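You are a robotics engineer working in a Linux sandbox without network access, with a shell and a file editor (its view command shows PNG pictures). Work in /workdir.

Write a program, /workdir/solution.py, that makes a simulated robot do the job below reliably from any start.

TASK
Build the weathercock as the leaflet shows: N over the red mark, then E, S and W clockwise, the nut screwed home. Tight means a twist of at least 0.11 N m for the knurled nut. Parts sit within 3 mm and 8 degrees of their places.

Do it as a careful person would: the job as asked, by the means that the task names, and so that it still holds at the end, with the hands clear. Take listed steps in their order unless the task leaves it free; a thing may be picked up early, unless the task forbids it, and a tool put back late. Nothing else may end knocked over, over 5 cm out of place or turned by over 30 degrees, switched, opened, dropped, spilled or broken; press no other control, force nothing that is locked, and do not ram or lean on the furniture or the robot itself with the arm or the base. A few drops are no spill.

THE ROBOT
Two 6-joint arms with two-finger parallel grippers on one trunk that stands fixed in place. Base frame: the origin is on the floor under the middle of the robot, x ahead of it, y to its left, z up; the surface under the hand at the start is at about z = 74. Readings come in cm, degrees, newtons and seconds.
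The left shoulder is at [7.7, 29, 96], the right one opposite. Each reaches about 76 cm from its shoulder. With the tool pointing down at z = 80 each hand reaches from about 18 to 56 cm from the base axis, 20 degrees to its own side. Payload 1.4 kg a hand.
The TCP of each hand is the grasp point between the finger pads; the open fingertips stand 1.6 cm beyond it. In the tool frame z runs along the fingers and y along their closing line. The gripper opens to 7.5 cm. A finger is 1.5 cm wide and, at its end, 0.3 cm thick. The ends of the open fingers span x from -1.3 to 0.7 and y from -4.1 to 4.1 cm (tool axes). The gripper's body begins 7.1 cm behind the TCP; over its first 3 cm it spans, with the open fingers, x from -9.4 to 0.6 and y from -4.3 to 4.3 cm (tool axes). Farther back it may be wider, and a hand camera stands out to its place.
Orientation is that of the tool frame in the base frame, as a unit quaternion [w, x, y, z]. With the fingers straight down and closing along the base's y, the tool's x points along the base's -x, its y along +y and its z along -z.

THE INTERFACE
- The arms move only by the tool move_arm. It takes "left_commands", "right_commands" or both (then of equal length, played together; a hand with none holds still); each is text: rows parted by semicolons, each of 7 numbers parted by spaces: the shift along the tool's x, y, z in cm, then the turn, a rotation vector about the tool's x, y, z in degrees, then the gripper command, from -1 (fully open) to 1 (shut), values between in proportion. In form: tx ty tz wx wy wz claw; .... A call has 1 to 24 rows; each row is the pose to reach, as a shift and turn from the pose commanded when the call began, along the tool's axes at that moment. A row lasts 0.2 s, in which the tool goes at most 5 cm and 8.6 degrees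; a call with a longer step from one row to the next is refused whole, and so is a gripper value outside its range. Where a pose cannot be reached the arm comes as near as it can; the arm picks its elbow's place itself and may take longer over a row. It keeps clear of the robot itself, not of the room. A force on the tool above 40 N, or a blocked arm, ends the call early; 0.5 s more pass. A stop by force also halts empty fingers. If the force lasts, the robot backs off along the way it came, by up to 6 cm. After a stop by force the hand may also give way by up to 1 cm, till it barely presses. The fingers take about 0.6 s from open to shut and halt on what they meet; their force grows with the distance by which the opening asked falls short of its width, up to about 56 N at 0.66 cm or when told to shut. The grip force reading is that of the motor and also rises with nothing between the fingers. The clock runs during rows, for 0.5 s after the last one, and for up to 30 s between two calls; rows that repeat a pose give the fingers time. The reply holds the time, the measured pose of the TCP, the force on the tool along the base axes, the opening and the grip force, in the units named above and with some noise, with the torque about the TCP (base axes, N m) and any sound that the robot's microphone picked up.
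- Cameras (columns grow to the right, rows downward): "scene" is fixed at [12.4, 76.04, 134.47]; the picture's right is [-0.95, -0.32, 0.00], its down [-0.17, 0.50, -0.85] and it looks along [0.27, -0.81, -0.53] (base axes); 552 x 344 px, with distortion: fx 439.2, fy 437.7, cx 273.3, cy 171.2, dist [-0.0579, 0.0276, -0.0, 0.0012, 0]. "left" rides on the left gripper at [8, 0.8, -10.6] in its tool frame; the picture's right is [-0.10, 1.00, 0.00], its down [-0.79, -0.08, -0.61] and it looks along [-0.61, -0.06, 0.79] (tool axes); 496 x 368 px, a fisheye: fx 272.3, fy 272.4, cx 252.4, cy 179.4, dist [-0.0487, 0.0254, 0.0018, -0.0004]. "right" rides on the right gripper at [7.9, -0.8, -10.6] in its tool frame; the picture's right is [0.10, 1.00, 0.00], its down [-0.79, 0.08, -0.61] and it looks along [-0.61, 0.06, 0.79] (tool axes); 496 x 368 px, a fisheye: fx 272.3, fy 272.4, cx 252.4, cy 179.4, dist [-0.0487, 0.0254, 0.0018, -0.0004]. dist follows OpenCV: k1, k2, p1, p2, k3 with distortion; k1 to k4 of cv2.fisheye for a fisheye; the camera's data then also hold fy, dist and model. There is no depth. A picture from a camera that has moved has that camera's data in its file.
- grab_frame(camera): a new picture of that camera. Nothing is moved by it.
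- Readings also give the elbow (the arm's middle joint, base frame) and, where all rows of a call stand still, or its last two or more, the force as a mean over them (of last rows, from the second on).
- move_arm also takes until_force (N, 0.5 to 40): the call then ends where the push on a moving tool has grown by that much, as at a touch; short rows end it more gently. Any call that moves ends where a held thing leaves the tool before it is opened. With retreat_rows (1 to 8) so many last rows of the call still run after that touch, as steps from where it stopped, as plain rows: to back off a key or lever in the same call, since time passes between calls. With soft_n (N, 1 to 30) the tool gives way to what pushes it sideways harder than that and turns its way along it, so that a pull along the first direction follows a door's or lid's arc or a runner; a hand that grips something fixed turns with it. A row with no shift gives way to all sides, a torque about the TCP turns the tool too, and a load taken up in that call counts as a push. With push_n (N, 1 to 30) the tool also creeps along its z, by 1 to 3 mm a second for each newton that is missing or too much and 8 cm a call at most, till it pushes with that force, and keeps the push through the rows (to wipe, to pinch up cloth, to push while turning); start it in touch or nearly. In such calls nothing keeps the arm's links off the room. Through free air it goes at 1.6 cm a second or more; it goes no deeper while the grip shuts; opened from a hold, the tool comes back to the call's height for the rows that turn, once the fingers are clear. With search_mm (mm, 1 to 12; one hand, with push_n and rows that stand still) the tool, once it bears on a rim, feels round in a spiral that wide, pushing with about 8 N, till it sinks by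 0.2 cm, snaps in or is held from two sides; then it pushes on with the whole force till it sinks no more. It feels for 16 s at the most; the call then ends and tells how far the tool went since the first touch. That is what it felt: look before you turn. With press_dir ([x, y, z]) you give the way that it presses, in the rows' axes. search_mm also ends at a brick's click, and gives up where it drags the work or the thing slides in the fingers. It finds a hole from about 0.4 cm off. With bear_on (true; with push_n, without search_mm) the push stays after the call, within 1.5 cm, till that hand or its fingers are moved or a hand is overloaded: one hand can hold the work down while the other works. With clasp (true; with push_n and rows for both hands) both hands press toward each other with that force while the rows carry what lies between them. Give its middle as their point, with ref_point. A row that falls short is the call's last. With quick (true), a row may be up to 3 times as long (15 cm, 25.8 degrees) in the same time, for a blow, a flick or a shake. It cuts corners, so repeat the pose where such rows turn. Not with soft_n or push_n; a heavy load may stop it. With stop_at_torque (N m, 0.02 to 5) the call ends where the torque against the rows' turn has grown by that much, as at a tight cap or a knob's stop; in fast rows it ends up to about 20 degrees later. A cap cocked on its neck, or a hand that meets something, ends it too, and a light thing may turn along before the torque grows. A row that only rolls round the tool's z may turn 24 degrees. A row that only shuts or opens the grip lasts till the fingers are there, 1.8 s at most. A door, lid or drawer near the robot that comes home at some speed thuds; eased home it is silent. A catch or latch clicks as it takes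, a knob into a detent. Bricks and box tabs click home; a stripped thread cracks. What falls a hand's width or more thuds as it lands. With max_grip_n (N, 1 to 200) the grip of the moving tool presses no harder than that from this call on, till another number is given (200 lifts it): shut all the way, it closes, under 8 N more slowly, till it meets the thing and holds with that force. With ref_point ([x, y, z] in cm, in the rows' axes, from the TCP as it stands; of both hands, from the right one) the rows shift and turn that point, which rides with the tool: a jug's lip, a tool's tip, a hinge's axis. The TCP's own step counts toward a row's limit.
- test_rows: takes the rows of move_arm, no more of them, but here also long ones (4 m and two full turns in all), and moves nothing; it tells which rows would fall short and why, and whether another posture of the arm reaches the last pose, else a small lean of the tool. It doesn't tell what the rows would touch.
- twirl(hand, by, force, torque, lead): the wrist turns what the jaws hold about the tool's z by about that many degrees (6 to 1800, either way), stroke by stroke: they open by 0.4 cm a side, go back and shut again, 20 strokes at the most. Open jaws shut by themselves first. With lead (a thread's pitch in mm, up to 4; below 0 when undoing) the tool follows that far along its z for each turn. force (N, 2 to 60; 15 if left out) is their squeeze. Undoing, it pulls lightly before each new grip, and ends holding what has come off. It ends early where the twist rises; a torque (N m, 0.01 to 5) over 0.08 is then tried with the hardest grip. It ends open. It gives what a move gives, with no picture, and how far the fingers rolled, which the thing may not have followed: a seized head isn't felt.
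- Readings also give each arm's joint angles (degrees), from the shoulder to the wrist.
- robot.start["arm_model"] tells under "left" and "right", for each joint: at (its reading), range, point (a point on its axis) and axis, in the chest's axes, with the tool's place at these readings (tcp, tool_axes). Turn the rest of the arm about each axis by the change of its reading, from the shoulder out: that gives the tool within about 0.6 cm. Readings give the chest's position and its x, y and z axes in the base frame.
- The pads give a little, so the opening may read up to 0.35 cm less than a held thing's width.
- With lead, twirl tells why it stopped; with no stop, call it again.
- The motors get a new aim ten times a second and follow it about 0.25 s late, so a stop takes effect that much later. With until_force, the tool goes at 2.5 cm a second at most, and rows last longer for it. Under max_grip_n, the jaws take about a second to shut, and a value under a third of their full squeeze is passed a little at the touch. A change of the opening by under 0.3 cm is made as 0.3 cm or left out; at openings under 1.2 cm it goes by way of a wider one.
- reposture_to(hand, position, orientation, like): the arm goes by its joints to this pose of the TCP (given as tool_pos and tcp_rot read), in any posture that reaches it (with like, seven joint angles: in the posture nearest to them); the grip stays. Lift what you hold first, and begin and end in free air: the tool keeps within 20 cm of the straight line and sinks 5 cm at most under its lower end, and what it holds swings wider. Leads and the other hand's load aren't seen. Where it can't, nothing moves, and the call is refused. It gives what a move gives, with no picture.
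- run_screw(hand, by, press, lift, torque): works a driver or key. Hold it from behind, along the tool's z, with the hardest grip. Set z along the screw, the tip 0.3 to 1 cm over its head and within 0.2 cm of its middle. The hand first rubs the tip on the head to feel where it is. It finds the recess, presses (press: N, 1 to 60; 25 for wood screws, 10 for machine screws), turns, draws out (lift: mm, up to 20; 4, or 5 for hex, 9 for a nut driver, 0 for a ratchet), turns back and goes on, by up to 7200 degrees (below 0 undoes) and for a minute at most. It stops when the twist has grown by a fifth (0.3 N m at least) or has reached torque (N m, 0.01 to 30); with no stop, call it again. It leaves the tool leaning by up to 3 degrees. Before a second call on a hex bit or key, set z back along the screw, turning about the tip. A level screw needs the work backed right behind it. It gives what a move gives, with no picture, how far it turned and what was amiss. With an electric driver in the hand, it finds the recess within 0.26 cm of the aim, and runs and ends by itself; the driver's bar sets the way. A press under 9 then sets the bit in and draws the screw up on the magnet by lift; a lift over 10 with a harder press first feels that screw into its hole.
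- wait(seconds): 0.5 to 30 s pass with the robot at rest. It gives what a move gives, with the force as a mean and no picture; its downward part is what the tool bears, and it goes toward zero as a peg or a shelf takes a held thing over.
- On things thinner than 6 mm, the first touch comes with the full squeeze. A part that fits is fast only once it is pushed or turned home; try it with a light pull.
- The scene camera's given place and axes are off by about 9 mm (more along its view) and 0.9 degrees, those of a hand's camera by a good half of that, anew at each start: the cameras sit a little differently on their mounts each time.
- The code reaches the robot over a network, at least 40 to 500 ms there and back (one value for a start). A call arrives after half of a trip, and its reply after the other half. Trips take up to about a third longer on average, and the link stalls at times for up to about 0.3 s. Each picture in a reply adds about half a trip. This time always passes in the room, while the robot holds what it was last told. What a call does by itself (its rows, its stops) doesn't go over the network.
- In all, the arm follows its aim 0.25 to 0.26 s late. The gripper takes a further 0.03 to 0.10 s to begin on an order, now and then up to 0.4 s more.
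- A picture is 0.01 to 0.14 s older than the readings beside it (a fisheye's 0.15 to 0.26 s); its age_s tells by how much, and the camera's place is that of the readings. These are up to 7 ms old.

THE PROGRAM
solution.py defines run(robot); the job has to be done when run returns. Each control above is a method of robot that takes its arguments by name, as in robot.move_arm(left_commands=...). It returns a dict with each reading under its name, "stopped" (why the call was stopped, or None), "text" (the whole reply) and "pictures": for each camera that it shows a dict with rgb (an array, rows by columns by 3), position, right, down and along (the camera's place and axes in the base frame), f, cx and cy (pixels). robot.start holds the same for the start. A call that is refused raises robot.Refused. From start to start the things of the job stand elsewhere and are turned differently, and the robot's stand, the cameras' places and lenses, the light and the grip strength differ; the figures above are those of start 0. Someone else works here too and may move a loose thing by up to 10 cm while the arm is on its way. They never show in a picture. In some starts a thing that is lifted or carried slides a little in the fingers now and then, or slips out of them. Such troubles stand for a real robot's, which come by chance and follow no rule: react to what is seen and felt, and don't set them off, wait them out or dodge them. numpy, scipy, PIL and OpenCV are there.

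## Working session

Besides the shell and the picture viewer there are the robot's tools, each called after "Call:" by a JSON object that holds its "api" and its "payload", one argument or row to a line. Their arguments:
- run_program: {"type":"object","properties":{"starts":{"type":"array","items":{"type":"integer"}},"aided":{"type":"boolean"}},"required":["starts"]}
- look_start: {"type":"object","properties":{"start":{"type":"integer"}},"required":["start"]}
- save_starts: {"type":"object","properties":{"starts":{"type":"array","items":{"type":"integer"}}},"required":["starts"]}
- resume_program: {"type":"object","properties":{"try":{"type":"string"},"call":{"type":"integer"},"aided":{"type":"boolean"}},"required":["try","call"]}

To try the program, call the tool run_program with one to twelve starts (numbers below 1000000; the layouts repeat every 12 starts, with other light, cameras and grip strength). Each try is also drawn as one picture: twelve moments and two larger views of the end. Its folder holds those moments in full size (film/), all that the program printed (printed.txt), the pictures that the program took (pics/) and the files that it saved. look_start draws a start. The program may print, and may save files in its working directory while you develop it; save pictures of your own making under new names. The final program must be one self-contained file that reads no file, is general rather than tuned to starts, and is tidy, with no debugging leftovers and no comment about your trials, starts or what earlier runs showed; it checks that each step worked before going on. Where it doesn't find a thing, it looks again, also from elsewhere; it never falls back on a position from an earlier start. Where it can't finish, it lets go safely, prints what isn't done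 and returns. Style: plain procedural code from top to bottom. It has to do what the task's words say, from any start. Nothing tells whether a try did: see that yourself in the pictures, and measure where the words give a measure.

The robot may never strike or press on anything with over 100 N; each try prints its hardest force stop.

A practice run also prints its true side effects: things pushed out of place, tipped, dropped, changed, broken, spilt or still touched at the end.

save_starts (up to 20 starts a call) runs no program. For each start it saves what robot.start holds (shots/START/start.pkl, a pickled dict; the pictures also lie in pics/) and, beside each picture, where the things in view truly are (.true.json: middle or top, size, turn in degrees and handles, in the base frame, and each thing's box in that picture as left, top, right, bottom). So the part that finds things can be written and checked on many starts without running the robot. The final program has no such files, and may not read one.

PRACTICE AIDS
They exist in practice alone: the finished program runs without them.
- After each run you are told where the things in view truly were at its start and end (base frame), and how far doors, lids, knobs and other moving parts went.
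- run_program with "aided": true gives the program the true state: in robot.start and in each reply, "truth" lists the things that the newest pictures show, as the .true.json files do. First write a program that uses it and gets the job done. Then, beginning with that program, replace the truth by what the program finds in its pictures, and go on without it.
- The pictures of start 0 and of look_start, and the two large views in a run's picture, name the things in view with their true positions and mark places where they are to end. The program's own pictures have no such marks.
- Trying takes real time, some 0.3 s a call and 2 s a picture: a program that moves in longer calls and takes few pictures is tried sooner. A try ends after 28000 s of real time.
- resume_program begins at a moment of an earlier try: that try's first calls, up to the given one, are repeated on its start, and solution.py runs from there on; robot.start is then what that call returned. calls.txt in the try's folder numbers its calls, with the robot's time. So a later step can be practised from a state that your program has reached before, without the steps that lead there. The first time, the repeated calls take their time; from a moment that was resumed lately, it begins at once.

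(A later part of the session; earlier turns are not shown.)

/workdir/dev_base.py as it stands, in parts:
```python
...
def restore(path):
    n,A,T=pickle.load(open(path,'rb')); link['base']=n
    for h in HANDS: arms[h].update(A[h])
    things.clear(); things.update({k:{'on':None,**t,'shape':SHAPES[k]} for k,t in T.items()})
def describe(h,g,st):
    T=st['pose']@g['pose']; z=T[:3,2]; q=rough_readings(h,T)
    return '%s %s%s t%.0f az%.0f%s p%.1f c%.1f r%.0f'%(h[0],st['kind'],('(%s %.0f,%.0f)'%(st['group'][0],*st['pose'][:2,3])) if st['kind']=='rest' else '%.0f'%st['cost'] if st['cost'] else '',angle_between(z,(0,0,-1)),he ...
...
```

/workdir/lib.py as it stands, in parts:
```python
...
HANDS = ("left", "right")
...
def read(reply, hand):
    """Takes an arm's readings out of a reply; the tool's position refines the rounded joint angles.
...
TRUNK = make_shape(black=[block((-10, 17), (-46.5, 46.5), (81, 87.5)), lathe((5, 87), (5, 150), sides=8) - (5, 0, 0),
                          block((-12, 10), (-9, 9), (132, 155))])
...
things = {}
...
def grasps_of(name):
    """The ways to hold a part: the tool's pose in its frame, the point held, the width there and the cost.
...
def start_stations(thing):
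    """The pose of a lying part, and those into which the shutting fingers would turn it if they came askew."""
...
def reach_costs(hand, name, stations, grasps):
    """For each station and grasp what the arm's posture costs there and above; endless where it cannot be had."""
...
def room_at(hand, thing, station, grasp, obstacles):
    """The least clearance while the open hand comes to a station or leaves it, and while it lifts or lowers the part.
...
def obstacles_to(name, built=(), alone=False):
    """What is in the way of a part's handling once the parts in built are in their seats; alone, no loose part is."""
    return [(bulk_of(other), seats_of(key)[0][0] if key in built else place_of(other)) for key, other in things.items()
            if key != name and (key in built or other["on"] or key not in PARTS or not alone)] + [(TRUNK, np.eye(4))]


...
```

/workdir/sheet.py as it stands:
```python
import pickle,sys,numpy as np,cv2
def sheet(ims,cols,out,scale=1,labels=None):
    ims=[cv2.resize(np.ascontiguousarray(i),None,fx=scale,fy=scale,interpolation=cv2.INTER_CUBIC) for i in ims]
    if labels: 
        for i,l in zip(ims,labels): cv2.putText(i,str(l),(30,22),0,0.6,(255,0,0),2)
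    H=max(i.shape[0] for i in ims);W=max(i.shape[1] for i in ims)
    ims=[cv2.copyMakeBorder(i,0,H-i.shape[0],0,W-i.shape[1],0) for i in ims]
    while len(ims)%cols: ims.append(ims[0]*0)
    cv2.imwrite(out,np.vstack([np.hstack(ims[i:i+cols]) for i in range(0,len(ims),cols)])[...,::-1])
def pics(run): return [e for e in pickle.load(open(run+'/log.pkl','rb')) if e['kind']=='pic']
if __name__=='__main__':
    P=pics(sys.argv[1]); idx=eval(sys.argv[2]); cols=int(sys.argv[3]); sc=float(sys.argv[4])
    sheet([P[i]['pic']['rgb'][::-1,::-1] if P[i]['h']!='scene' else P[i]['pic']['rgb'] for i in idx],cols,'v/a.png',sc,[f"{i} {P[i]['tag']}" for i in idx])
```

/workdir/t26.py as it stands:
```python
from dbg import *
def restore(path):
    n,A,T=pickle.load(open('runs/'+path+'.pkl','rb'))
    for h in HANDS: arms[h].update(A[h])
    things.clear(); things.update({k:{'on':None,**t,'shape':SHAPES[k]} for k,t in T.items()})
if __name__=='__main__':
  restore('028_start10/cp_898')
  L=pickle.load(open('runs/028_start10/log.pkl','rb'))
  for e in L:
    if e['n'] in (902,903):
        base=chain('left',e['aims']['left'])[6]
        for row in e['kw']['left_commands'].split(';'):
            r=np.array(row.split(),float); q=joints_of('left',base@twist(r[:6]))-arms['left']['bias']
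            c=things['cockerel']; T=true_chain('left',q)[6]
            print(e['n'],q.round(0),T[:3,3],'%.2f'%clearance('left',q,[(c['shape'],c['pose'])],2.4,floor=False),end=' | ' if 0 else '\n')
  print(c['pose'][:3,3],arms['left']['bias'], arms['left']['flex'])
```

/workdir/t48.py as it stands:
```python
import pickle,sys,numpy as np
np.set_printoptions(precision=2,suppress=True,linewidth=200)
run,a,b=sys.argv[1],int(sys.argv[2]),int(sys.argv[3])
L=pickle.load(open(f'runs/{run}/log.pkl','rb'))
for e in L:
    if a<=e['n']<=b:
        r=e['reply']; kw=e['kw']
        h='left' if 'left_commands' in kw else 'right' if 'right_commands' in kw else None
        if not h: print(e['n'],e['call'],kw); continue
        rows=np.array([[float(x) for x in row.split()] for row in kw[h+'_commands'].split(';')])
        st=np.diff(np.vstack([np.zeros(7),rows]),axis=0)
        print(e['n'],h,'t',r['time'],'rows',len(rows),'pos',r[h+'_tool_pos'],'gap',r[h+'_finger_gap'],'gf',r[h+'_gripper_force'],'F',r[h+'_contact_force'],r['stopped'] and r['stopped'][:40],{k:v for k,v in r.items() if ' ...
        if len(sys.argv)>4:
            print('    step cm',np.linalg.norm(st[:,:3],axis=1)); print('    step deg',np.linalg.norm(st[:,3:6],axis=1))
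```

View /workdir/runs/032_start40/film/11_4824s.png

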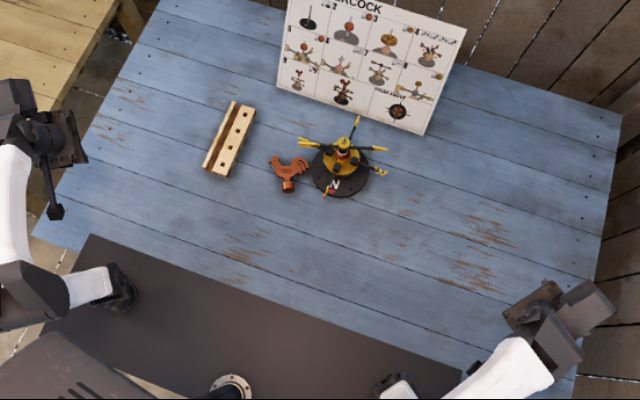

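```bash
cd /workdir && sed -n 290,310p runs/032_start40/printed.txt; python3 t48.py 032_start40 1055 1072 v; cat dbg.py | head -60
```

```text
  [1032] nut 16.52 s0.86 T[54.0, -4.0, 91.2] y-128 t0 T[54.0, -4.0, 83.8] y-90 t0
  [1046] stroke [-6, 18, 21, 11, 7, 11, 27] 0.3366666666666667
  [1050] nut 16.53 s0.86 T[53.9, -4.1, 91.2] y-129 t0 T[53.9, -4.1, 83.8] y-91 t0
The nut is home; it held a twist of 0.34 N m.
CHECKPOINT screwing 1052 cpu 300 rss 174/289
  [1052] cockerel r skew21 t60 az-45 p5.2 c0.2 r15 > r rest(base 28,10) t61 az90 p5.2 c0.2 r44 > r rest(base 28,10) t29 az90 p5.2 c0.0 r41 > r rest(base 38,-21) t29 az-54 p5.2 c0.0 r44 > l rest(base 38,-21) t61 az-54 p5.2 c0.0 r39 > l seat t60 az-68 p5.2 c0.0 r29
  [1057] seen 10.0 [-0.07  0.15 -0.02] [0. 0. 1.] s0.75/233 like 0.92 T[70.6, -35.3, 79.1] y-83 t0
  [1059] seen 2.0 [ 0.1   0.   -0.04] [0.  0.1 0. ] s0.71/474 like 0.94 T[70.6, -35.3, 79.1] y-83 t0
  [1066] off [-0.13  0.05  0.    0.16  0.86 -0.05] gap 0.96 1.0 [-0.14  0.09  0.02]
  [1068] in hand 0.96 [-0.11 -0.01  0.24] [-0.5  0.3 -1.5] s0.73/194 like 0.94 T[70.1, -35.5, 82.6] y-45 t1
CHECKPOINT cockerel 1068 cpu 314 rss 192/289
  [1068] cockerel r rest(base 28,10) t60 az89 p5.2 c4.2 r44 > r rest(base 28,10) t29 az90 p5.2 c0.0 r41 > r rest(base 38,-21) t29 az-54 p5.2 c0.0 r44 > l rest(base 38,-21) t61 az-54 p5.2 c0.0 r39 > l seat t60 az-68 p5.2 c0.0 r29
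!! call 1071 stopped in row 4 (right hand): the held thing left the tool; the commanded pose is now the measured one []
Trouble: the right arm did not get there (stopped in row 4 (right hand): the held thing left the tool; the commanded pose is now the measured one).
CHECKPOINT trouble 1071 cpu 318 rss 192/289
  [1153] known foot 2.25
  [1153] known leaflet 2.04
  [1153] known rack 2.24
  [1153] found cockerel [47.94  9.29 75.12] 3.24  up [ 0.03  0.99 -0.13] T[48.6, 7.9, 75.1] y116 t98
CHECKPOINT surveyed 1153 cpu 333 rss 179/299
  [1153] cockerel
1055 right t 2571.0 rows 11 pos [64.5, -29.43, 84.35] gap 4.62 gf 0.1 F [0.6, -0.7, 1.2] None {}
    step cm [0.64 0.35 0.04 0.31 0.52 0.89 0.84 0.77 0.47 0.15 0.  ]
    step deg [0.   0.   0.   0.   0.   0.01 0.01 0.01 0.   0.   0.  ]
1056 right t 2572.5 rows 3 pos [64.47, -29.44, 84.16] gap 7.5 gf 0.0 F [-1.5, 0.4, 1.6] None {}
    step cm [0. 0. 0.]
    step deg [0. 0. 0.]
1057 grab_frame {'camera': 'right'}
1058 right t 2575.5 rows 10 pos [68.9, -34.07, 79.94] gap 7.5 gf 0.1 F [-5.7, 0.6, 1.3] None {}
    step cm [0.77 0.44 0.84 1.26 1.48 1.48 1.26 0.88 0.29 0.  ]
    step deg [1.19 0.15 0.12 0.19 0.22 0.22 0.19 1.07 0.04 0.  ]
1059 grab_frame {'camera': 'right'}
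1060 right t 2577.7 rows 6 pos [70.28, -35.38, 79.38] gap 7.5 gf 0.2 F [-3.0, 0.7, 0.6] None {}
    step cm [0.24 0.55 0.68 0.55 0.21 0.  ]
    step deg [0.41 0.22 0.28 0.22 0.09 0.  ]
1061 right t 2578.8 rows 2 pos [70.23, -35.55, 78.75] gap 7.5 gf 0.1 F [-6.0, -0.1, 0.7] None {}
    step cm [0.25 0.  ]
    step deg [0.13 0.  ]
1062 right t 2579.9 rows 2 pos [70.51, -35.52, 79.06] gap 7.5 gf 0.1 F [-7.4, -0.4, 1.0] None {}
    step cm [0.47 0.  ]
    step deg [1.11 0.  ]
1063 right t 2581.1 rows 2 pos [70.47, -35.5, 79.33] gap 7.5 gf 0.1 F [-6.0, -0.6, 0.4] None {}
    step cm [0.19 0.  ]
    step deg [0.6 0. ]
1064 right t 2582.2 rows 2 pos [70.45, -35.51, 79.33] gap 7.5 gf 0.0 F [-3.2, 0.9, 1.3] None {}
    step cm [0.16 0.  ]
    step deg [0.25 0.  ]
1065 right t 2583.3 rows 2 pos [70.46, -35.51, 79.31] gap 7.5 gf 0.1 F [-4.0, 0.4, 1.1] None {}
    step cm [0.1 0. ]
    step deg [0.49 0.  ]
1066 right t 2585.5 rows 3 pos [70.5, -35.5, 79.31] gap 0.96 gf 52.8 F [-6.2, 0.2, 1.4] None {}
    step cm [0. 0. 0.]
    step deg [0. 0. 0.]
1067 right t 2587.6 rows 7 pos [70.3, -35.49, 82.92] gap 0.96 gf 52.9 F [0.5, -0.3, -2.6] None {}
    step cm [2.69 0.71 1.   1.24 1.   0.38 0.  ]
    step deg [2.45 0.31 0.   0.   0.   0.   0.  ]
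1068 grab_frame {'camera': 'right'}
1069 right t 2597.3 rows 24 pos [60.53, -16.83, 97.32] gap 0.96 gf 53.6 F [6.0, 1.7, -1.8] None {}
    step cm [0.   0.83 0.3  0.52 0.87 1.48 1.77 1.54 1.17 1.18 1.18 1.09 1.15 1.12 1.09 1.04 0.99 1.11 1.31 1.38 1.37 1.27 1.29 1.34]
    step deg [0.   1.32 0.47 0.8  1.36 2.32 2.79 2.45 1.88 1.89 1.9  1.77 1.88 1.84 1.79 1.72 1.64 1.85 2.2  2.34 2.34 2.18 2.23 2.32]
1070 right t 2602.9 rows 24 pos [40.2, 2.8, 90.42] gap 0.96 gf 52.9 F [2.0, 0.5, 0.8] None {}
    step cm [1.4  1.35 1.49 1.56 1.59 1.62 1.46 1.57 1.47 0.81 0.44 0.24 0.08 1.37 0.44 0.75 1.27 2.15 2.13 2.5  2.53 2.52 1.86 2.35]
    step deg [2.45 2.37 2.63 2.77 2.85 2.93 2.65 2.86 2.71 1.49 0.82 0.45 0.14 1.64 0.84 1.43 2.43 4.13 4.1  4.83 4.91 4.9  3.63 4.61]
1071 right t 2604.2 rows 10 pos [34.36, 6.95, 86.29] gap 0.0 gf 37.1 F [0.2, -1.1, 2.7] stopped in row 4 (right hand): the held  {}
    step cm [2.47 2.45 2.43 2.42 2.1  1.15 0.63 0.35 0.09 0.  ]
    step deg [4.87 4.86 4.84 4.83 4.21 2.31 1.27 0.7  0.19 0.  ]
1072 left t 2605.3 rows 2 pos [27.27, 45.26, 102.2] gap 2.98 gf 0.0 F [-0.8, -1.1, -1.3] None {}
    step cm [0.2 0. ]
    step deg [0.18 0.  ]
from lib import *
import pickle
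from sheet import sheet
np.set_printoptions(precision=2,suppress=True,linewidth=200)
def upgrade(V):
    for v in V:
        if 'stances' not in v:
            v['stances']={h:dict(q=v['state'][h][0],gap=v['state'][h][1],play=v['play'] if h==v['hand'] else np.zeros(6)) for h in HANDS}
        place_view(v)
    return V
def load(path):
    V,A=pickle.load(open(path,'rb'))
    for h in HANDS: arms[h].update(A[h])
    if 'rgb' not in V[0]:
        import glob,os
        fs=sorted((f for f in glob.glob(os.path.dirname(path)+'/pics/*.png') if not os.path.basename(f).startswith('000')),key=lambda f:int(os.path.basename(f).split('_')[0]))
        assert len(fs)>=len(V),(len(fs),len(V))
        for v,f in zip(V,fs):
            assert v['hand'] in f; v['rgb']=np.ascontiguousarray(cv2.imread(f)[...,::-1])
    return upgrade(V)
def draw(v,traces,centre=None,half=None,size=400,label='',gamma=.7):
    if centre is None: c=np.array([248,184.]); half=248
    else: c=project(v,np.array(centre)); half=half*272/length(v['camera'][:3,3]-centre)
    k=size/2/half; M=np.array([[-k,0,size/2+k*c[0]],[0,-k,size/2+k*c[1]]])
    im=cv2.warpAffine(v['rgb'],M,(size,size),flags=cv2.INTER_CUBIC); im=(255*(im/255.)**gamma).astype(np.uint8)
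    for f in traces:
        if f is None or f['view'] is not v: continue
        m,p,_=trace_misses(f); px=project(v,p); ok=(np.exp(-.5*(m/.9)**2)*np.minimum(1,2*f['suits'])).max(1)
        for q,o in zip(px@M[:,:2].T+M[:,2],ok): cv2.circle(im,(int(q[0]*16),int(q[1]*16)),18,(0,255,0) if o>.5 else (255,0,0),-1,cv2.LINE_AA,4)
    cv2.putText(im,label,(4,14),0,.5,(255,0,255)); return im
def wire(v,scene,scale=1.3):
    im=cv2.resize((255*(v['rgb']/255.)**.6).astype(np.uint8),None,fx=scale,fy=scale,interpolation=cv2.INTER_CUBIC)
    for sh,pose in scene:
        eye=carry(inverse(pose),v['camera'][:3,3]); E=sh['edges']; fc=np.einsum('nkd,nd->nk',E[:,2:],eye-E[:,0])>0
        for a,b in E[fc[:,0]!=fc[:,1],:2]:
            P=carry(pose,np.linspace(a,b,8))
            if carry(inverse(v['camera']),P)[:,2].min()>.5: cv2.polylines(im,[(((project(v,P)+.5)*scale-.5)*16).astype(np.int32)],False,(255,0,0),1,cv2.LINE_AA,4)
    return im[::-1,::-1]
from layouts import layout
GAUGE=shift(-1.0,-.72,0)@about((54,-4,74),turn('z',-.9))
LONG={'large':'large ball','small':'small ball','cock':'cockerel'}
def truth_things(s,gauge=GAUGE):
    out={}
    for n,t in layout(s).items():
        n=LONG.get(n,n); T=gauge@shift(t['centre'][0],t['centre'][1],74)@turn('z',t['yaw'])
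        if n in LETTERS: T=T@shift(-3.7,.5,.8)@turn('y',4.3)@turn('x',90)
        if n=='foot': T=T@turn('z',90)
        if n=='cockerel': T=T@shift(1,0,0)
        out[n]=new_thing(n,T)
    return out
def near_views(V,p,n):
    def cost(v):
        px=project(v,np.array(p)); e=v['camera'][:3,3]-p
        ok=(40<px[0]<455) and 30<px[1]<(135 if abs(px[0]-250)<190 and abs(px[0]-240)>45 else 260) and carry(inverse(v['camera']),p)[2]>0
        return length(e)+1000*(not ok)
    return sorted(V,key=cost)[:n]
import glob
def cal_path(s): return (glob.glob(f'/workdir/runs/010_start{s}/views.pkl')+glob.glob(f'/workdir/runs/011_start{s}/views.pkl'))[0]
def truth_of(s):
    from layouts import SHORT
```

```bash
cd /workdir && cat > t55.py <<'EOF'
from t26 import *
import time
restore('032_start40/cp_1153')
exec(open('dev_base.py').read().split('def describe')[1].split('def say')[0].join(['def describe','']))
th=things['cockerel']; obs=obstacles_to('cockerel')
G=grasps_of('cockerel'); print(len(G))
st=start_stations(th); print(len(st))
for hand in HANDS:
    c=reach_costs(hand,'cockerel',st,G)[0]
    ok=np.flatnonzero(c<np.inf); print(hand,len(ok))
    for k in ok:
        r=room_at(hand,th,st[0],G[k],obs); r0=room_at(hand,th,st[0],G[k],[(TRUNK,np.eye(4))])
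        print('  ',describe(hand,G[k],st[0]),'%.1f room %.2f free %.2f'%(c[k],r,r0), G[k]['pose'][:3,2])
EOF
python3 t55.py
```

```text
4149
1
left 140
   l start t6 az-167 p1.1 c1.0 r3 12.5 room -1.00 free 0.25 [-0.   -1.    0.03]
   l start t6 az-167 p1.1 c1.2 r3 12.2 room -1.00 free 1.47 [-0.   -1.    0.03]
   l start t6 az-167 p1.1 c1.8 r3 12.2 room 0.10 free 1.46 [-0.   -1.    0.03]
   l start t6 az-167 p1.1 c4.0 r3 12.7 room 0.29 free 1.45 [-0.   -1.    0.03]
   l start t6 az-167 p1.1 c4.0 r3 14.5 room -1.00 free 1.45 [-0.   -1.    0.03]
   l start t2 az163 p1.1 c1.0 r4 8.5 room 0.38 free 0.38 [-0.   -0.99  0.1 ]
   l start t2 az163 p1.1 c1.2 r4 8.5 room 1.20 free 1.47 [-0.   -0.99  0.1 ]
   l start t2 az163 p1.1 c1.8 r5 8.7 room 1.30 free 1.46 [-0.   -0.99  0.1 ]
   l start t2 az163 p1.1 c4.0 r5 9.7 room 1.38 free 1.45 [-0.   -0.99  0.1 ]
   l start t2 az163 p1.1 c4.0 r4 10.0 room 1.02 free 1.45 [-0.   -0.99  0.1 ]
   l start t3 az61 p1.1 c1.0 r6 7.6 room 0.39 free 0.39 [-0.   -0.98  0.17]
   l start t3 az61 p1.1 c1.2 r6 7.7 room 0.88 free 1.47 [-0.   -0.98  0.17]
   l start t3 az61 p1.1 c1.8 r6 7.9 room 1.01 free 1.46 [-0.   -0.98  0.17]
   l start t3 az61 p1.1 c4.0 r6 8.9 room 1.10 free 1.45 [-0.   -0.98  0.17]
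   l start t3 az61 p1.1 c4.0 r6 9.1 room 1.29 free 1.46 [-0.   -0.98  0.17]
   l start t7 az42^ p1.1 c1.0 r7 7.2 room 0.34 free 0.34 [-0.   -0.97  0.24]
   l start t7 az42^ p1.1 c1.2 r7 7.3 room 0.69 free 1.47 [-0.   -0.97  0.24]
   l start t7 az42^ p1.1 c1.8 r7 7.5 room 0.69 free 1.46 [-0.   -0.97  0.24]
   l start t7 az42^ p1.1 c4.0 r8 8.6 room 0.69 free 1.46 [-0.   -0.97  0.24]
   l start t7 az42^ p1.1 c4.0 r7 8.7 room 0.69 free 1.46 [-0.   -0.97  0.24]
   l start t11 az37^ p1.1 c1.0 r8 7.0 room 0.31 free 0.31 [-0.   -0.95  0.31]
   l start t11 az37^ p1.1 c1.2 r8 7.0 room 0.69 free 1.47 [-0.   -0.95  0.31]
   l start t11 az37^ p1.1 c1.8 r9 7.3 room 0.69 free 1.46 [-0.   -0.95  0.31]
   l start t11 az37^ p1.1 c4.0 r9 8.3 room 0.69 free 1.45 [-0.   -0.95  0.31]
   l start t11 az37^ p1.1 c4.0 r8 8.4 room 0.69 free 1.46 [-0.   -0.95  0.31]
   l start t15 az34^ p1.1 c1.0 r9 6.8 room 0.30 free 0.30 [-0.   -0.93  0.37]
   l start t15 az34^ p1.1 c1.2 r10 6.9 room 0.69 free 1.46 [-0.   -0.93  0.37]
   l start t15 az34^ p1.1 c1.8 r10 7.1 room 0.69 free 1.45 [-0.   -0.93  0.37]
   l start t15 az34^ p1.1 c4.0 r10 8.2 room 0.69 free 1.45 [-0.   -0.93  0.37]
   l start t15 az34^ p1.1 c4.0 r10 8.3 room 0.69 free 1.46 [-0.   -0.93  0.37]
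   l start t18 az33^ p1.1 c1.0 r10 6.7 room 0.32 free 0.32 [-0.   -0.9   0.44]
   l start t18 az33^ p1.1 c1.2 r11 6.7 room 0.69 free 1.46 [-0.   -0.9   0.44]
   l start t18 az33^ p1.1 c1.8 r11 7.0 room 0.69 free 1.45 [-0.   -0.9   0.44]
   l start t18 az33^ p1.1 c4.0 r11 8.1 room 0.69 free 1.45 [-0.   -0.9   0.44]
   l start t18 az33^ p1.1 c4.0 r11 8.1 room 0.69 free 1.46 [-0.   -0.9   0.44]
   l start t22 az32^ p1.1 c1.0 r11 6.6 room 0.35 free 0.35 [-0.   -0.87  0.5 ]
   l start t22 az32^ p1.1 c1.2 r12 6.6 room 0.69 free 1.46 [-0.   -0.87  0.5 ]
   l start t22 az32^ p1.1 c1.8 r12 6.9 room 0.89 free 1.45 [-0.   -0.87  0.5 ]
   l start t22 az32^ p1.1 c4.0 r12 8.0 room 1.15 free 1.45 [-0.   -0.87  0.5 ]
   l start t22 az32^ p1.1 c4.0 r12 8.0 room 0.84 free 1.45 [-0.   -0.87  0.5 ]
   l start t26 az31^ p1.1 c1.0 r12 6.5 room 0.40 free 0.40 [-0.   -0.83  0.56]
   l start t26 az31^ p1.1 c1.2 r13 6.6 room 1.46 free 1.46 [-0.   -0.83  0.56]
   l start t26 az31^ p1.1 c1.8 r13 6.8 room 1.46 free 1.46 [-0.   -0.83  0.56]
   l start t26 az31^ p1.1 c4.0 r13 7.9 room 1.45 free 1.45 [-0.   -0.83  0.56]
   l start t26 az31^ p1.1 c4.0 r13 7.9 room 1.46 free 1.46 [-0.   -0.83  0.56]
   l start t30 az31^ p1.1 c1.0 r13 6.5 room 0.47 free 0.47 [-0.   -0.79  0.62]
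   l start t30 az31^ p1.1 c1.2 r13 6.5 room 1.06 free 1.35 [-0.   -0.79  0.62]
   l start t30 az31^ p1.1 c1.8 r14 6.8 room 1.29 free 1.45 [-0.   -0.79  0.62]
   l start t30 az31^ p1.1 c4.0 r14 7.8 room 1.40 free 1.45 [-0.   -0.79  0.62]
   l start t30 az31^ p1.1 c4.0 r14 7.9 room 1.45 free 1.45 [-0.   -0.79  0.62]
   l start t34 az30^ p1.1 c1.0 r13 6.4 room 0.57 free 0.57 [-0.   -0.74  0.67]
   l start t34 az30^ p1.1 c1.2 r14 6.5 room 1.23 free 1.37 [-0.   -0.74  0.67]
   l start t34 az30^ p1.1 c1.8 r14 6.7 room 1.45 free 1.45 [-0.   -0.74  0.67]
   l start t34 az30^ p1.1 c4.0 r15 7.8 room 1.45 free 1.45 [-0.   -0.74  0.67]
   l start t34 az30^ p1.1 c4.0 r14 7.8 room 1.46 free 1.46 [-0.   -0.74  0.67]
   l start t38 az30^ p1.1 c1.0 r14 6.4 room -1.00 free -1.00 [-0.   -0.69  0.72]
   l start t38 az30^ p1.1 c1.2 r14 6.4 room 0.84 free 0.84 [-0.   -0.69  0.72]
   l start t38 az30^ p1.1 c1.8 r15 6.7 room 1.46 free 1.46 [-0.   -0.69  0.72]
   l start t38 az30^ p1.1 c4.0 r16 7.8 room 1.45 free 1.45 [-0.   -0.69  0.72]
   l start t38 az30^ p1.1 c4.0 r15 7.8 room 1.46 free 1.46 [-0.   -0.69  0.72]
   l start t42 az30^ p1.1 c4.0 r16 7.7 room -1.00 free -1.00 [-0.   -0.64  0.77]
   l start t42 az30^ p1.1 c4.0 r15 7.8 room 0.18 free 0.18 [-0.   -0.64  0.77]
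   l start t54 az29 p1.1 c1.0 r27 6.0 room -1.00 free -1.00 [-0.   -0.47  0.88]
   l start t54 az29 p1.1 c1.2 r27 6.1 room 1.33 free 1.33 [-0.   -0.47  0.88]
   l start t54 az29 p1.1 c1.8 r27 6.4 room 1.45 free 1.45 [-0.   -0.47  0.88]
   l start t54 az29 p1.1 c4.0 r27 7.5 room 1.45 free 1.45 [-0.   -0.47  0.88]
   l start t54 az29 p1.1 c4.0 r27 7.5 room 1.46 free 1.46 [-0.   -0.47  0.88]
   l start t50 az29 p1.1 c1.0 r31 5.9 room 0.27 free 0.27 [-0.   -0.53  0.85]
   l start t50 az29 p1.1 c1.2 r31 6.0 room 1.46 free 1.46 [-0.   -0.53  0.85]
   l start t50 az29 p1.1 c1.8 r31 6.3 room 1.46 free 1.46 [-0.   -0.53  0.85]
   l start t50 az29 p1.1 c4.0 r31 7.4 room 1.45 free 1.45 [-0.   -0.53  0.85]
   l start t50 az29 p1.1 c4.0 r31 7.4 room 1.46 free 1.46 [-0.   -0.53  0.85]
   l start t46 az30 p1.1 c1.0 r35 5.9 room 0.16 free 0.16 [-0.   -0.59  0.81]
   l start t46 az30 p1.1 c1.2 r35 6.0 room 1.46 free 1.46 [-0.   -0.59  0.81]
   l start t46 az30 p1.1 c1.8 r35 6.3 room 1.46 free 1.46 [-0.   -0.59  0.81]
   l start t46 az30 p1.1 c4.0 r35 7.4 room 1.45 free 1.45 [-0.   -0.59  0.81]
   l start t46 az30 p1.1 c4.0 r35 7.4 room 1.46 free 1.46 [-0.   -0.59  0.81]
   l start t42 az30 p1.1 c1.0 r39 5.8 room -1.00 free -1.00 [-0.   -0.64  0.77]
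   l start t42 az30 p1.1 c1.2 r39 5.9 room 1.32 free 1.45 [-0.   -0.64  0.77]
   l start t42 az30 p1.1 c1.8 r39 6.2 room 1.44 free 1.46 [-0.   -0.64  0.77]
   l start t42 az30 p1.1 c4.0 r39 7.3 room 1.45 free 1.45 [-0.   -0.64  0.77]
   l start t42 az30 p1.1 c4.0 r39 7.3 room 1.46 free 1.46 [-0.   -0.64  0.77]
   l start t38 az30 p1.1 c1.0 r41 5.8 room -1.00 free -1.00 [-0.   -0.69  0.72]
   l start t38 az30 p1.1 c1.2 r41 5.9 room 0.89 free 1.44 [-0.   -0.69  0.72]
   l start t38 az30 p1.1 c1.8 r41 6.2 room 1.19 free 1.46 [-0.   -0.69  0.72]
   l start t38 az30 p1.1 c4.0 r41 7.3 room 1.00 free 1.45 [-0.   -0.69  0.72]
   l start t38 az30 p1.1 c4.0 r42 7.3 room 1.27 free 1.46 [-0.   -0.69  0.72]
   l start t34 az30 p1.1 c1.2 r40 5.9 room 0.43 free 1.43 [-0.   -0.74  0.67]
   l start t34 az30 p1.1 c1.8 r40 6.2 room 0.50 free 1.45 [-0.   -0.74  0.67]
   l start t34 az30 p1.1 c4.0 r40 7.3 room 0.58 free 1.45 [-0.   -0.74  0.67]
   l start t34 az30 p1.1 c4.0 r40 7.3 room 0.71 free 1.46 [-0.   -0.74  0.67]
   l start t30 az31 p1.1 c1.2 r39 5.9 room -1.00 free 1.43 [-0.   -0.79  0.62]
   l start t30 az31 p1.1 c1.8 r39 6.2 room -0.03 free 1.45 [-0.   -0.79  0.62]
   l start t30 az31 p1.1 c4.0 r39 7.3 room -1.00 free 1.45 [-0.   -0.79  0.62]
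   l start t30 az31 p1.1 c4.0 r39 7.3 room 0.22 free 1.45 [-0.   -0.79  0.62]
   l start t26 az31 p1.1 c1.2 r38 5.9 room -1.00 free 1.45 [-0.   -0.83  0.56]
   l start t26 az31 p1.1 c1.8 r38 6.2 room -1.00 free 1.46 [-0.   -0.83  0.56]
   l start t26 az31 p1.1 c4.0 r38 7.3 room -1.00 free 1.45 [-0.   -0.83  0.56]
   l start t26 az31 p1.1 c4.0 r38 7.3 room -1.00 free 1.46 [-0.   -0.83  0.56]
   l start t22 az32 p1.1 c1.2 r36 5.9 room -1.00 free 1.46 [-0.   -0.87  0.5 ]
   l start t22 az32 p1.1 c1.8 r36 6.2 room -1.00 free 1.45 [-0.   -0.87  0.5 ]
   l start t22 az32 p1.1 c4.0 r36 7.4 room -1.00 free 1.45 [-0.   -0.87  0.5 ]
   l start t22 az32 p1.1 c4.0 r36 7.3 room -1.00 free 1.45 [-0.   -0.87  0.5 ]
   l start t18 az33 p1.1 c1.0 r35 5.9 room -1.00 free -1.00 [-0.   -0.9   0.44]
   l start t18 az33 p1.1 c1.2 r35 6.0 room -1.00 free 1.46 [-0.   -0.9   0.44]
   l start t18 az33 p1.1 c1.8 r35 6.3 room -1.00 free 1.45 [-0.   -0.9   0.44]
   l start t18 az33 p1.1 c4.0 r35 7.4 room -1.00 free 1.45 [-0.   -0.9   0.44]
   l start t18 az33 p1.1 c4.0 r35 7.4 room -1.00 free 1.46 [-0.   -0.9   0.44]
   l start t15 az34 p1.1 c1.0 r33 5.9 room -1.00 free -1.00 [-0.   -0.93  0.37]
   l start t15 az34 p1.1 c1.2 r33 6.0 room -1.00 free 1.46 [-0.   -0.93  0.37]
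   l start t15 az34 p1.1 c1.8 r33 6.3 room -1.00 free 1.45 [-0.   -0.93  0.37]
   l start t15 az34 p1.1 c4.0 r33 7.4 room -1.00 free 1.45 [-0.   -0.93  0.37]
   l start t15 az34 p1.1 c4.0 r33 7.4 room -1.00 free 1.46 [-0.   -0.93  0.37]
   l start t11 az37 p1.1 c1.0 r32 5.9 room -1.00 free 0.11 [-0.   -0.95  0.31]
   l start t11 az37 p1.1 c1.2 r31 6.0 room -1.00 free 1.47 [-0.   -0.95  0.31]
   l start t11 az37 p1.1 c1.8 r31 6.3 room -1.00 free 1.46 [-0.   -0.95  0.31]
   l start t11 az37 p1.1 c4.0 r31 7.4 room -1.00 free 1.45 [-0.   -0.95  0.31]
   l start t11 az37 p1.1 c4.0 r31 7.4 room -1.00 free 1.46 [-0.   -0.95  0.31]
   l start t7 az42 p1.1 c1.0 r30 6.0 room -1.00 free 0.22 [-0.   -0.97  0.24]
   l start t7 az42 p1.1 c1.2 r29 6.1 room -1.00 free 1.46 [-0.   -0.97  0.24]
   l start t7 az42 p1.1 c1.8 r29 6.4 room -1.00 free 1.46 [-0.   -0.97  0.24]
   l start t7 az42 p1.1 c4.0 r29 7.5 room -1.00 free 1.46 [-0.   -0.97  0.24]
   l start t7 az42 p1.1 c4.0 r30 7.5 room -1.00 free 1.46 [-0.   -0.97  0.24]
   l start t3 az61 p1.1 c1.0 r28 6.0 room -1.00 free 0.35 [-0.   -0.98  0.17]
   l start t3 az61 p1.1 c1.2 r27 6.2 room -1.00 free 1.32 [-0.   -0.98  0.17]
   l start t3 az61 p1.1 c1.8 r27 6.5 room -1.00 free 1.46 [-0.   -0.98  0.17]
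   l start t3 az61 p1.1 c4.0 r27 7.6 room -1.00 free 1.45 [-0.   -0.98  0.17]
   l start t3 az61 p1.1 c4.0 r27 7.6 room -1.00 free 1.46 [-0.   -0.98  0.17]
   l start t2 az163 p1.1 c1.0 r25 6.2 room -1.00 free 0.41 [-0.   -0.99  0.1 ]
   l start t2 az163 p1.1 c1.2 r25 6.4 room -1.00 free 1.17 [-0.   -0.99  0.1 ]
   l start t2 az163 p1.1 c1.8 r25 6.7 room -1.00 free 1.34 [-0.   -0.99  0.1 ]
   l start t2 az163 p1.1 c4.0 r24 7.9 room -1.00 free 1.38 [-0.   -0.99  0.1 ]
   l start t2 az163 p1.1 c4.0 r25 7.8 room -1.00 free 1.45 [-0.   -0.99  0.1 ]
   l start t6 az-167 p1.1 c1.0 r23 6.6 room -1.00 free 0.35 [-0.   -1.    0.03]
   l start t6 az-167 p1.1 c1.2 r23 6.8 room -1.00 free 1.04 [-0.   -1.    0.03]
   l start t6 az-167 p1.1 c1.8 r22 7.4 room -1.00 free 1.18 [-0.   -1.    0.03]
   l start t6 az-167 p1.1 c4.0 r22 9.3 room -1.00 free 1.23 [-0.   -1.    0.03]
   l start t6 az-167 p1.1 c4.0 r23 8.5 room -1.00 free 1.45 [-0.   -1.    0.03]
   l start t10 az-161^ p1.1 c1.0 r20 14.0 room -1.00 free 0.32 [-0.   -1.   -0.03]
   l start t10 az-161^ p1.1 c1.2 r20 23.0 room -1.00 free 0.94 [-0.   -1.   -0.03]
right 51
   r start t54 az29 p1.1 c1.0 r45 5.8 room -1.00 free -1.00 [-0.   -0.47  0.88]
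   r start t54 az29 p1.1 c1.2 r45 5.9 room 1.33 free 1.33 [-0.   -0.47  0.88]
   r start t54 az29 p1.1 c1.8 r45 6.2 room 1.45 free 1.45 [-0.   -0.47  0.88]
   r start t54 az29 p1.1 c4.0 r46 7.3 room 1.45 free 1.45 [-0.   -0.47  0.88]
   r start t54 az29 p1.1 c4.0 r46 7.3 room 1.46 free 1.46 [-0.   -0.47  0.88]
   r start t50 az29 p1.1 c1.0 r43 5.8 room 0.27 free 0.27 [-0.   -0.53  0.85]
   r start t50 az29 p1.1 c1.2 r43 5.9 room 1.46 free 1.46 [-0.   -0.53  0.85]
   r start t50 az29 p1.1 c1.8 r44 6.2 room 1.46 free 1.46 [-0.   -0.53  0.85]
   r start t50 az29 p1.1 c4.0 r44 7.3 room 1.45 free 1.45 [-0.   -0.53  0.85]
   r start t50 az29 p1.1 c4.0 r44 7.3 room 1.46 free 1.46 [-0.   -0.53  0.85]
   r start t46 az30 p1.1 c1.0 r41 5.8 room 0.16 free 0.16 [-0.   -0.59  0.81]
   r start t46 az30 p1.1 c1.2 r41 5.9 room 1.46 free 1.46 [-0.   -0.59  0.81]
   r start t46 az30 p1.1 c1.8 r41 6.2 room 1.46 free 1.46 [-0.   -0.59  0.81]
   r start t46 az30 p1.1 c4.0 r42 7.3 room 1.45 free 1.45 [-0.   -0.59  0.81]
   r start t46 az30 p1.1 c4.0 r42 7.3 room 1.46 free 1.46 [-0.   -0.59  0.81]
   r start t42 az30 p1.1 c1.0 r39 5.8 room -1.00 free -1.00 [-0.   -0.64  0.77]
   r start t42 az30 p1.1 c1.2 r39 5.9 room 1.32 free 1.45 [-0.   -0.64  0.77]
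   r start t42 az30 p1.1 c1.8 r39 6.2 room 1.44 free 1.46 [-0.   -0.64  0.77]
   r start t42 az30 p1.1 c4.0 r39 7.3 room 1.45 free 1.45 [-0.   -0.64  0.77]
   r start t42 az30 p1.1 c4.0 r40 7.3 room 1.46 free 1.46 [-0.   -0.64  0.77]
   r start t38 az30 p1.1 c1.0 r36 5.8 room -1.00 free -1.00 [-0.   -0.69  0.72]
   r start t38 az30 p1.1 c1.2 r36 5.9 room 0.89 free 1.44 [-0.   -0.69  0.72]
   r start t38 az30 p1.1 c1.8 r36 6.2 room 1.19 free 1.46 [-0.   -0.69  0.72]
   r start t38 az30 p1.1 c4.0 r36 7.3 room 1.00 free 1.45 [-0.   -0.69  0.72]
   r start t38 az30 p1.1 c4.0 r37 7.3 room 1.27 free 1.46 [-0.   -0.69  0.72]
   r start t34 az30 p1.1 c1.2 r33 6.0 room 0.43 free 1.43 [-0.   -0.74  0.67]
   r start t34 az30 p1.1 c1.8 r34 6.3 room 0.50 free 1.45 [-0.   -0.74  0.67]
   r start t34 az30 p1.1 c4.0 r34 7.4 room 0.58 free 1.45 [-0.   -0.74  0.67]
   r start t34 az30 p1.1 c4.0 r34 7.4 room 0.71 free 1.46 [-0.   -0.74  0.67]
   r start t30 az31 p1.1 c1.2 r30 6.0 room -1.00 free 1.43 [-0.   -0.79  0.62]
   r start t30 az31 p1.1 c1.8 r30 6.3 room -0.03 free 1.45 [-0.   -0.79  0.62]
   r start t30 az31 p1.1 c4.0 r30 7.4 room -1.00 free 1.45 [-0.   -0.79  0.62]
   r start t30 az31 p1.1 c4.0 r31 7.4 room 0.22 free 1.45 [-0.   -0.79  0.62]
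   r start t26 az31 p1.1 c1.2 r27 6.1 room -1.00 free 1.45 [-0.   -0.83  0.56]
   r start t26 az31 p1.1 c1.8 r27 6.4 room -1.00 free 1.46 [-0.   -0.83  0.56]
   r start t26 az31 p1.1 c4.0 r27 7.5 room -1.00 free 1.45 [-0.   -0.83  0.56]
   r start t26 az31 p1.1 c4.0 r27 7.5 room -1.00 free 1.46 [-0.   -0.83  0.56]
   r start t22 az32 p1.1 c1.2 r23 6.2 room -1.00 free 1.46 [-0.   -0.87  0.5 ]
   r start t22 az32 p1.1 c1.8 r23 6.5 room -1.00 free 1.45 [-0.   -0.87  0.5 ]
   r start t22 az32 p1.1 c4.0 r22 7.6 room -1.00 free 1.45 [-0.   -0.87  0.5 ]
   r start t22 az32 p1.1 c4.0 r23 7.6 room -1.00 free 1.45 [-0.   -0.87  0.5 ]
   r start t18 az33 p1.1 c1.0 r18 6.3 room -1.00 free -1.00 [-0.   -0.9   0.44]
   r start t18 az33 p1.1 c1.2 r18 6.4 room -1.00 free 1.46 [-0.   -0.9   0.44]
   r start t18 az33 p1.1 c1.8 r18 6.7 room -1.00 free 1.45 [-0.   -0.9   0.44]
   r start t18 az33 p1.1 c4.0 r17 7.8 room -1.00 free 1.45 [-0.   -0.9   0.44]
   r start t18 az33 p1.1 c4.0 r18 7.7 room -1.00 free 1.46 [-0.   -0.9   0.44]
   r start t15 az34 p1.1 c1.0 r11 14.1 room -1.00 free -1.00 [-0.   -0.93  0.37]
   r start t15 az34 p1.1 c1.2 r11 16.2 room -1.00 free 1.46 [-0.   -0.93  0.37]
   r start t15 az34 p1.1 c1.8 r11 18.1 room -1.00 free 1.45 [-0.   -0.93  0.37]
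   r start t15 az34 p1.1 c4.0 r10 24.2 room -1.00 free 1.45 [-0.   -0.93  0.37]
   r start t15 az34 p1.1 c4.0 r12 14.3 room -1.00 free 1.46 [-0.   -0.93  0.37]
```

```bash
cd /workdir && cat t45.py; cat ed.py; nproc; free -g; sed -n 60,90p dbg.py
```

```text
# dry run of build() on a layout: handling replaced by bookkeeping
from dbg import *
import lib,sys,time
from t5 import describe
lib.describe=describe; lib.checkpoint=lambda *a:None
T0=[time.time()]
def say(*a):
    if a[-1] and ' > ' not in a[-1] and a[1] is None: return
    if a[-1] and things[a[0]]['hand']: return
    print('  %3.0fs'%(time.time()-T0[0]),*[x for x in a if x],flush=True); T0[0]=time.time()
lib.say=say
def pick_up(thing,hand,grasp,station):
    thing.update(hand=hand,grasp=grasp,pose=inverse(grasp['pose']),regrasp=False); mark_tried(thing['name'],grasp)
def put_down(thing,hand,grasp,station): thing.update(hand=None,pose=station['pose'])
def insert(thing,hand,grasp,station):
    base='hub' if thing['name'] in LETTERS else 'foot'
    thing.update(hand=None,on=base,pose=inverse(place_of(things[base]))@station['pose'])
lib.pick_up,lib.put_down,lib.insert=pick_up,put_down,insert
lib.screw_home=lambda:things['nut'].update(tight=True)
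for s in eval(sys.argv[1]):
    V=load(cal_path(s)); del V; things.clear(); known_grasps.clear(); things.update({n:new_thing(n,T) for n,T in pickle.load(open(f'v/found{s}.pkl','rb')).items()})
    print('layout',s,flush=True)
    try: lib.build()
    except Failed as e: print('FAILED',e)
def sub(path, old, new):
    s=open(path).read(); assert s.count(old)==1, (path, s.count(old), old[:70]); open(path,'w').write(s.replace(old,new))
def between(path, a, b, new):
    s=open(path).read(); i=s.index(a); j=s.index(b,i) if b else len(s); open(path,'w').write(s[:i]+new+s[j:])
2
               total        used        free      shared  buff/cache   available
Mem:               3           0           3           0           0           3
Swap:              0           0           0
    from layouts import SHORT
    L=pickle.load(open(cal_path(s).replace('views','log'),'rb')); d={}
    for e in L:
        for t in e['reply'].get('truth') or []:
            if t['name'] in SHORT: d[LONG.get(SHORT[t['name']],SHORT[t['name']])]=t
    return d
def restage(v):
    things.clear(); things.update({n:new_thing(n,T,h) for n,(T,h) in v['things'].items()})
def shots(run,idx,name,half=6,size=400,cols=4,names=None,offset=(0,0,0),outline_=True):
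    V=load(f'runs/{run}/views.pkl') if isinstance(run,str) else run; ims=[]
    for i in idx:
        v=V[i]; restage(v); t=things[name]; c=carry(thing_pose(t,v['stances']),t['pivot']+offset)
        sc=scene_of(v,things.values())
        tr=[trace(v,things[n],sc,3) for n in (names if names is not None else [name])]
        ims.append(draw(v,tr,c,half,size,'%d n%d %s'%(i,v['n'],v['hand'])))
    sheet(ims,cols,'v/a.png')
def profile(v,T,rx,rz,res=.02,label=''):
    from rect import rect
    e=carry(inverse(T),v['camera'][:3,3]); T2=T@turn('z',heading(e)+90)
    return rect(v,T2@turn('x',180),0,2,0,rx,(-rz[1],-rz[0]),res,label)
_load=load
def load(path):
    V=_load(path)
    if 'table' not in V[0]:
        for h in HANDS:
            S=[v for v in V if v['hand']==h and 'clear' in v]
            for v in S: v['table']=table_colour(v)
            arms[h]['table']=np.median([v['table'] for v in S],0)
        for v in V: v.setdefault('table',arms[v['hand']]['table'])
    return V
```

```bash
cd /workdir && grep -h "left the tool\|has slipped\|found .*leans\|Trouble" runs/03[012]_start*/printed.txt | cut -c1-110 | sed 's/call [0-9]*//; s/row [0-9]*//' | sort | uniq -c | sort -rn | head -40; for d in runs/03[12]_start*; do awk -v d=$d '/Trouble/{t=1} t&&/ found /{print d, $0}' $d/printed.txt | cut -c1-170; done
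```

```text
      9 Trouble: the hands cannot handle the cockerel where it lies.
      4 Trouble: the right arm did not get there (stopped in  (right hand): the held thing left the tool; the com
      4 Trouble: the nut is not where it was.
      4 Trouble: the large ball is not where it was.
      3 Trouble: the left arm did not get there (stopped in  (left hand): the held thing left the tool; the comma
      3 !!  stopped in  (right hand): the held thing left the tool; the commanded pose is now the measure
      3 !!  stopped in  (left hand): the held thing left the tool; the commanded pose is now the measured
      2 Trouble: the aris not where it was.
      2 Trouble: no way to bring the ring to its place.
      2 !!  stopped in  (right hand): the held thing left the tool; the commanded pose is now the measur
      1 Trouble: the small ball is not where it was.
      1 Trouble: the right arm did not get there (stopped in  (right hand): the held thing left the tool; the co
      1 Trouble: the left arm did not get there (stopped in  (left hand): the held thing left the tool; the comm
      1 Trouble: the large ball does not go on.
      1 Trouble: the fingers did not get the E as planned.
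      1 Trouble: the arhas slipped.
      1 Trouble: the W is not where it was.
      1 Trouble: no clear way for the right arm.
      1 !!  stopped in  (left hand): the held thing left the tool; the commanded pose is now the measure
      1   [618] found ar[ 38.45 -18.81  75.18] 2.98 leans up [0.1  1.   0.02] T[38.6, -18.3, 75.2] y3 t90
runs/031_start27   [422] found S [61.88 36.92 74.55] 2.84  up [-0.08  1.    0.  ] T[63.9, 35.4, 74.6] y105 t90
runs/031_start29   [266] found E [67.21 29.18 74.56] 3.08  up [-0.08 -1.    0.  ] T[68.2, 30.6, 74.6] y123 t90
runs/031_start29   [565] found S [27.22 -5.64 74.54] 3.03  up [-0.08 -1.    0.  ] T[29.0, -5.3, 74.6] y102 t90
runs/031_start29   [657] found S [26.5  -4.2  74.53] 3.10  up [-0.08 -1.    0.  ] T[28.2, -3.8, 74.6] y80 t90
runs/031_start31   [972] found cockerel [26.52 10.61 75.1 ] 3.18  up [ 0.03 -0.99 -0.13] T[26.2, 10.9, 75.1] y115 t98
runs/031_start32   [977] found cockerel [27.39 -3.55 75.12] 3.22  up [ 0.03  0.99 -0.13] T[28.3, -3.2, 75.1] y-46 t98
runs/031_start34   [554] found arrow [ 39.14 -45.39  75.21] 3.23  up [-0. -0.  1.] T[39.3, -46.0, 75.2] y-177 t0
runs/032_start37   [175] found large ball [30.29 16.17 76.31] 3.47  up [-0. -0.  1.] T[30.4, 16.3, 76.3] y91 t0
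runs/032_start39   [616] found nut [37.65 -7.84 74.59] 3.47  up [-0.  0.  1.] T[38.7, -8.7, 74.6] y-46 t0
runs/032_start40   [174] found large ball [37.51 17.26 76.35] 3.17  up [-0.  0.  1.] T[38.5, 16.1, 76.3] y-124 t0
runs/032_start40   [1153] found cockerel [47.94  9.29 75.12] 3.24  up [ 0.03  0.99 -0.13] T[48.6, 7.9, 75.1] y116 t98
runs/032_start41   [490] found ring [47.89 -0.31 74.39] 3.24  up [ 0.01 -0.    1.  ] T[49.5, 0.6, 74.4] y152 t0
runs/032_start42   [230] found ring [64.26  8.71 74.41] 3.16  up [ 0.01 -0.    1.  ] T[66.0, 9.1, 74.4] y66 t0
runs/032_start42   [705] found arrow [ 26.   -15.08  75.18] 2.97  up [-0.  0.  1.] T[27.9, -14.7, 75.2] y110 t0
runs/032_start43   [618] found arrow [ 38.45 -18.81  75.18] 2.98 leans up [0.1  1.   0.02] T[38.6, -18.3, 75.2] y3 t90
runs/032_start43   [768] found nut [ 48.19 -41.    74.62] 3.16  up [-0.  0.  1.] T[48.6, -40.3, 74.6] y-119 t0
runs/032_start53   [689] found nut [49.76  0.69 74.6 ] 3.46  up [-0. -0.  1.] T[51.3, 1.7, 74.6] y66 t0
```

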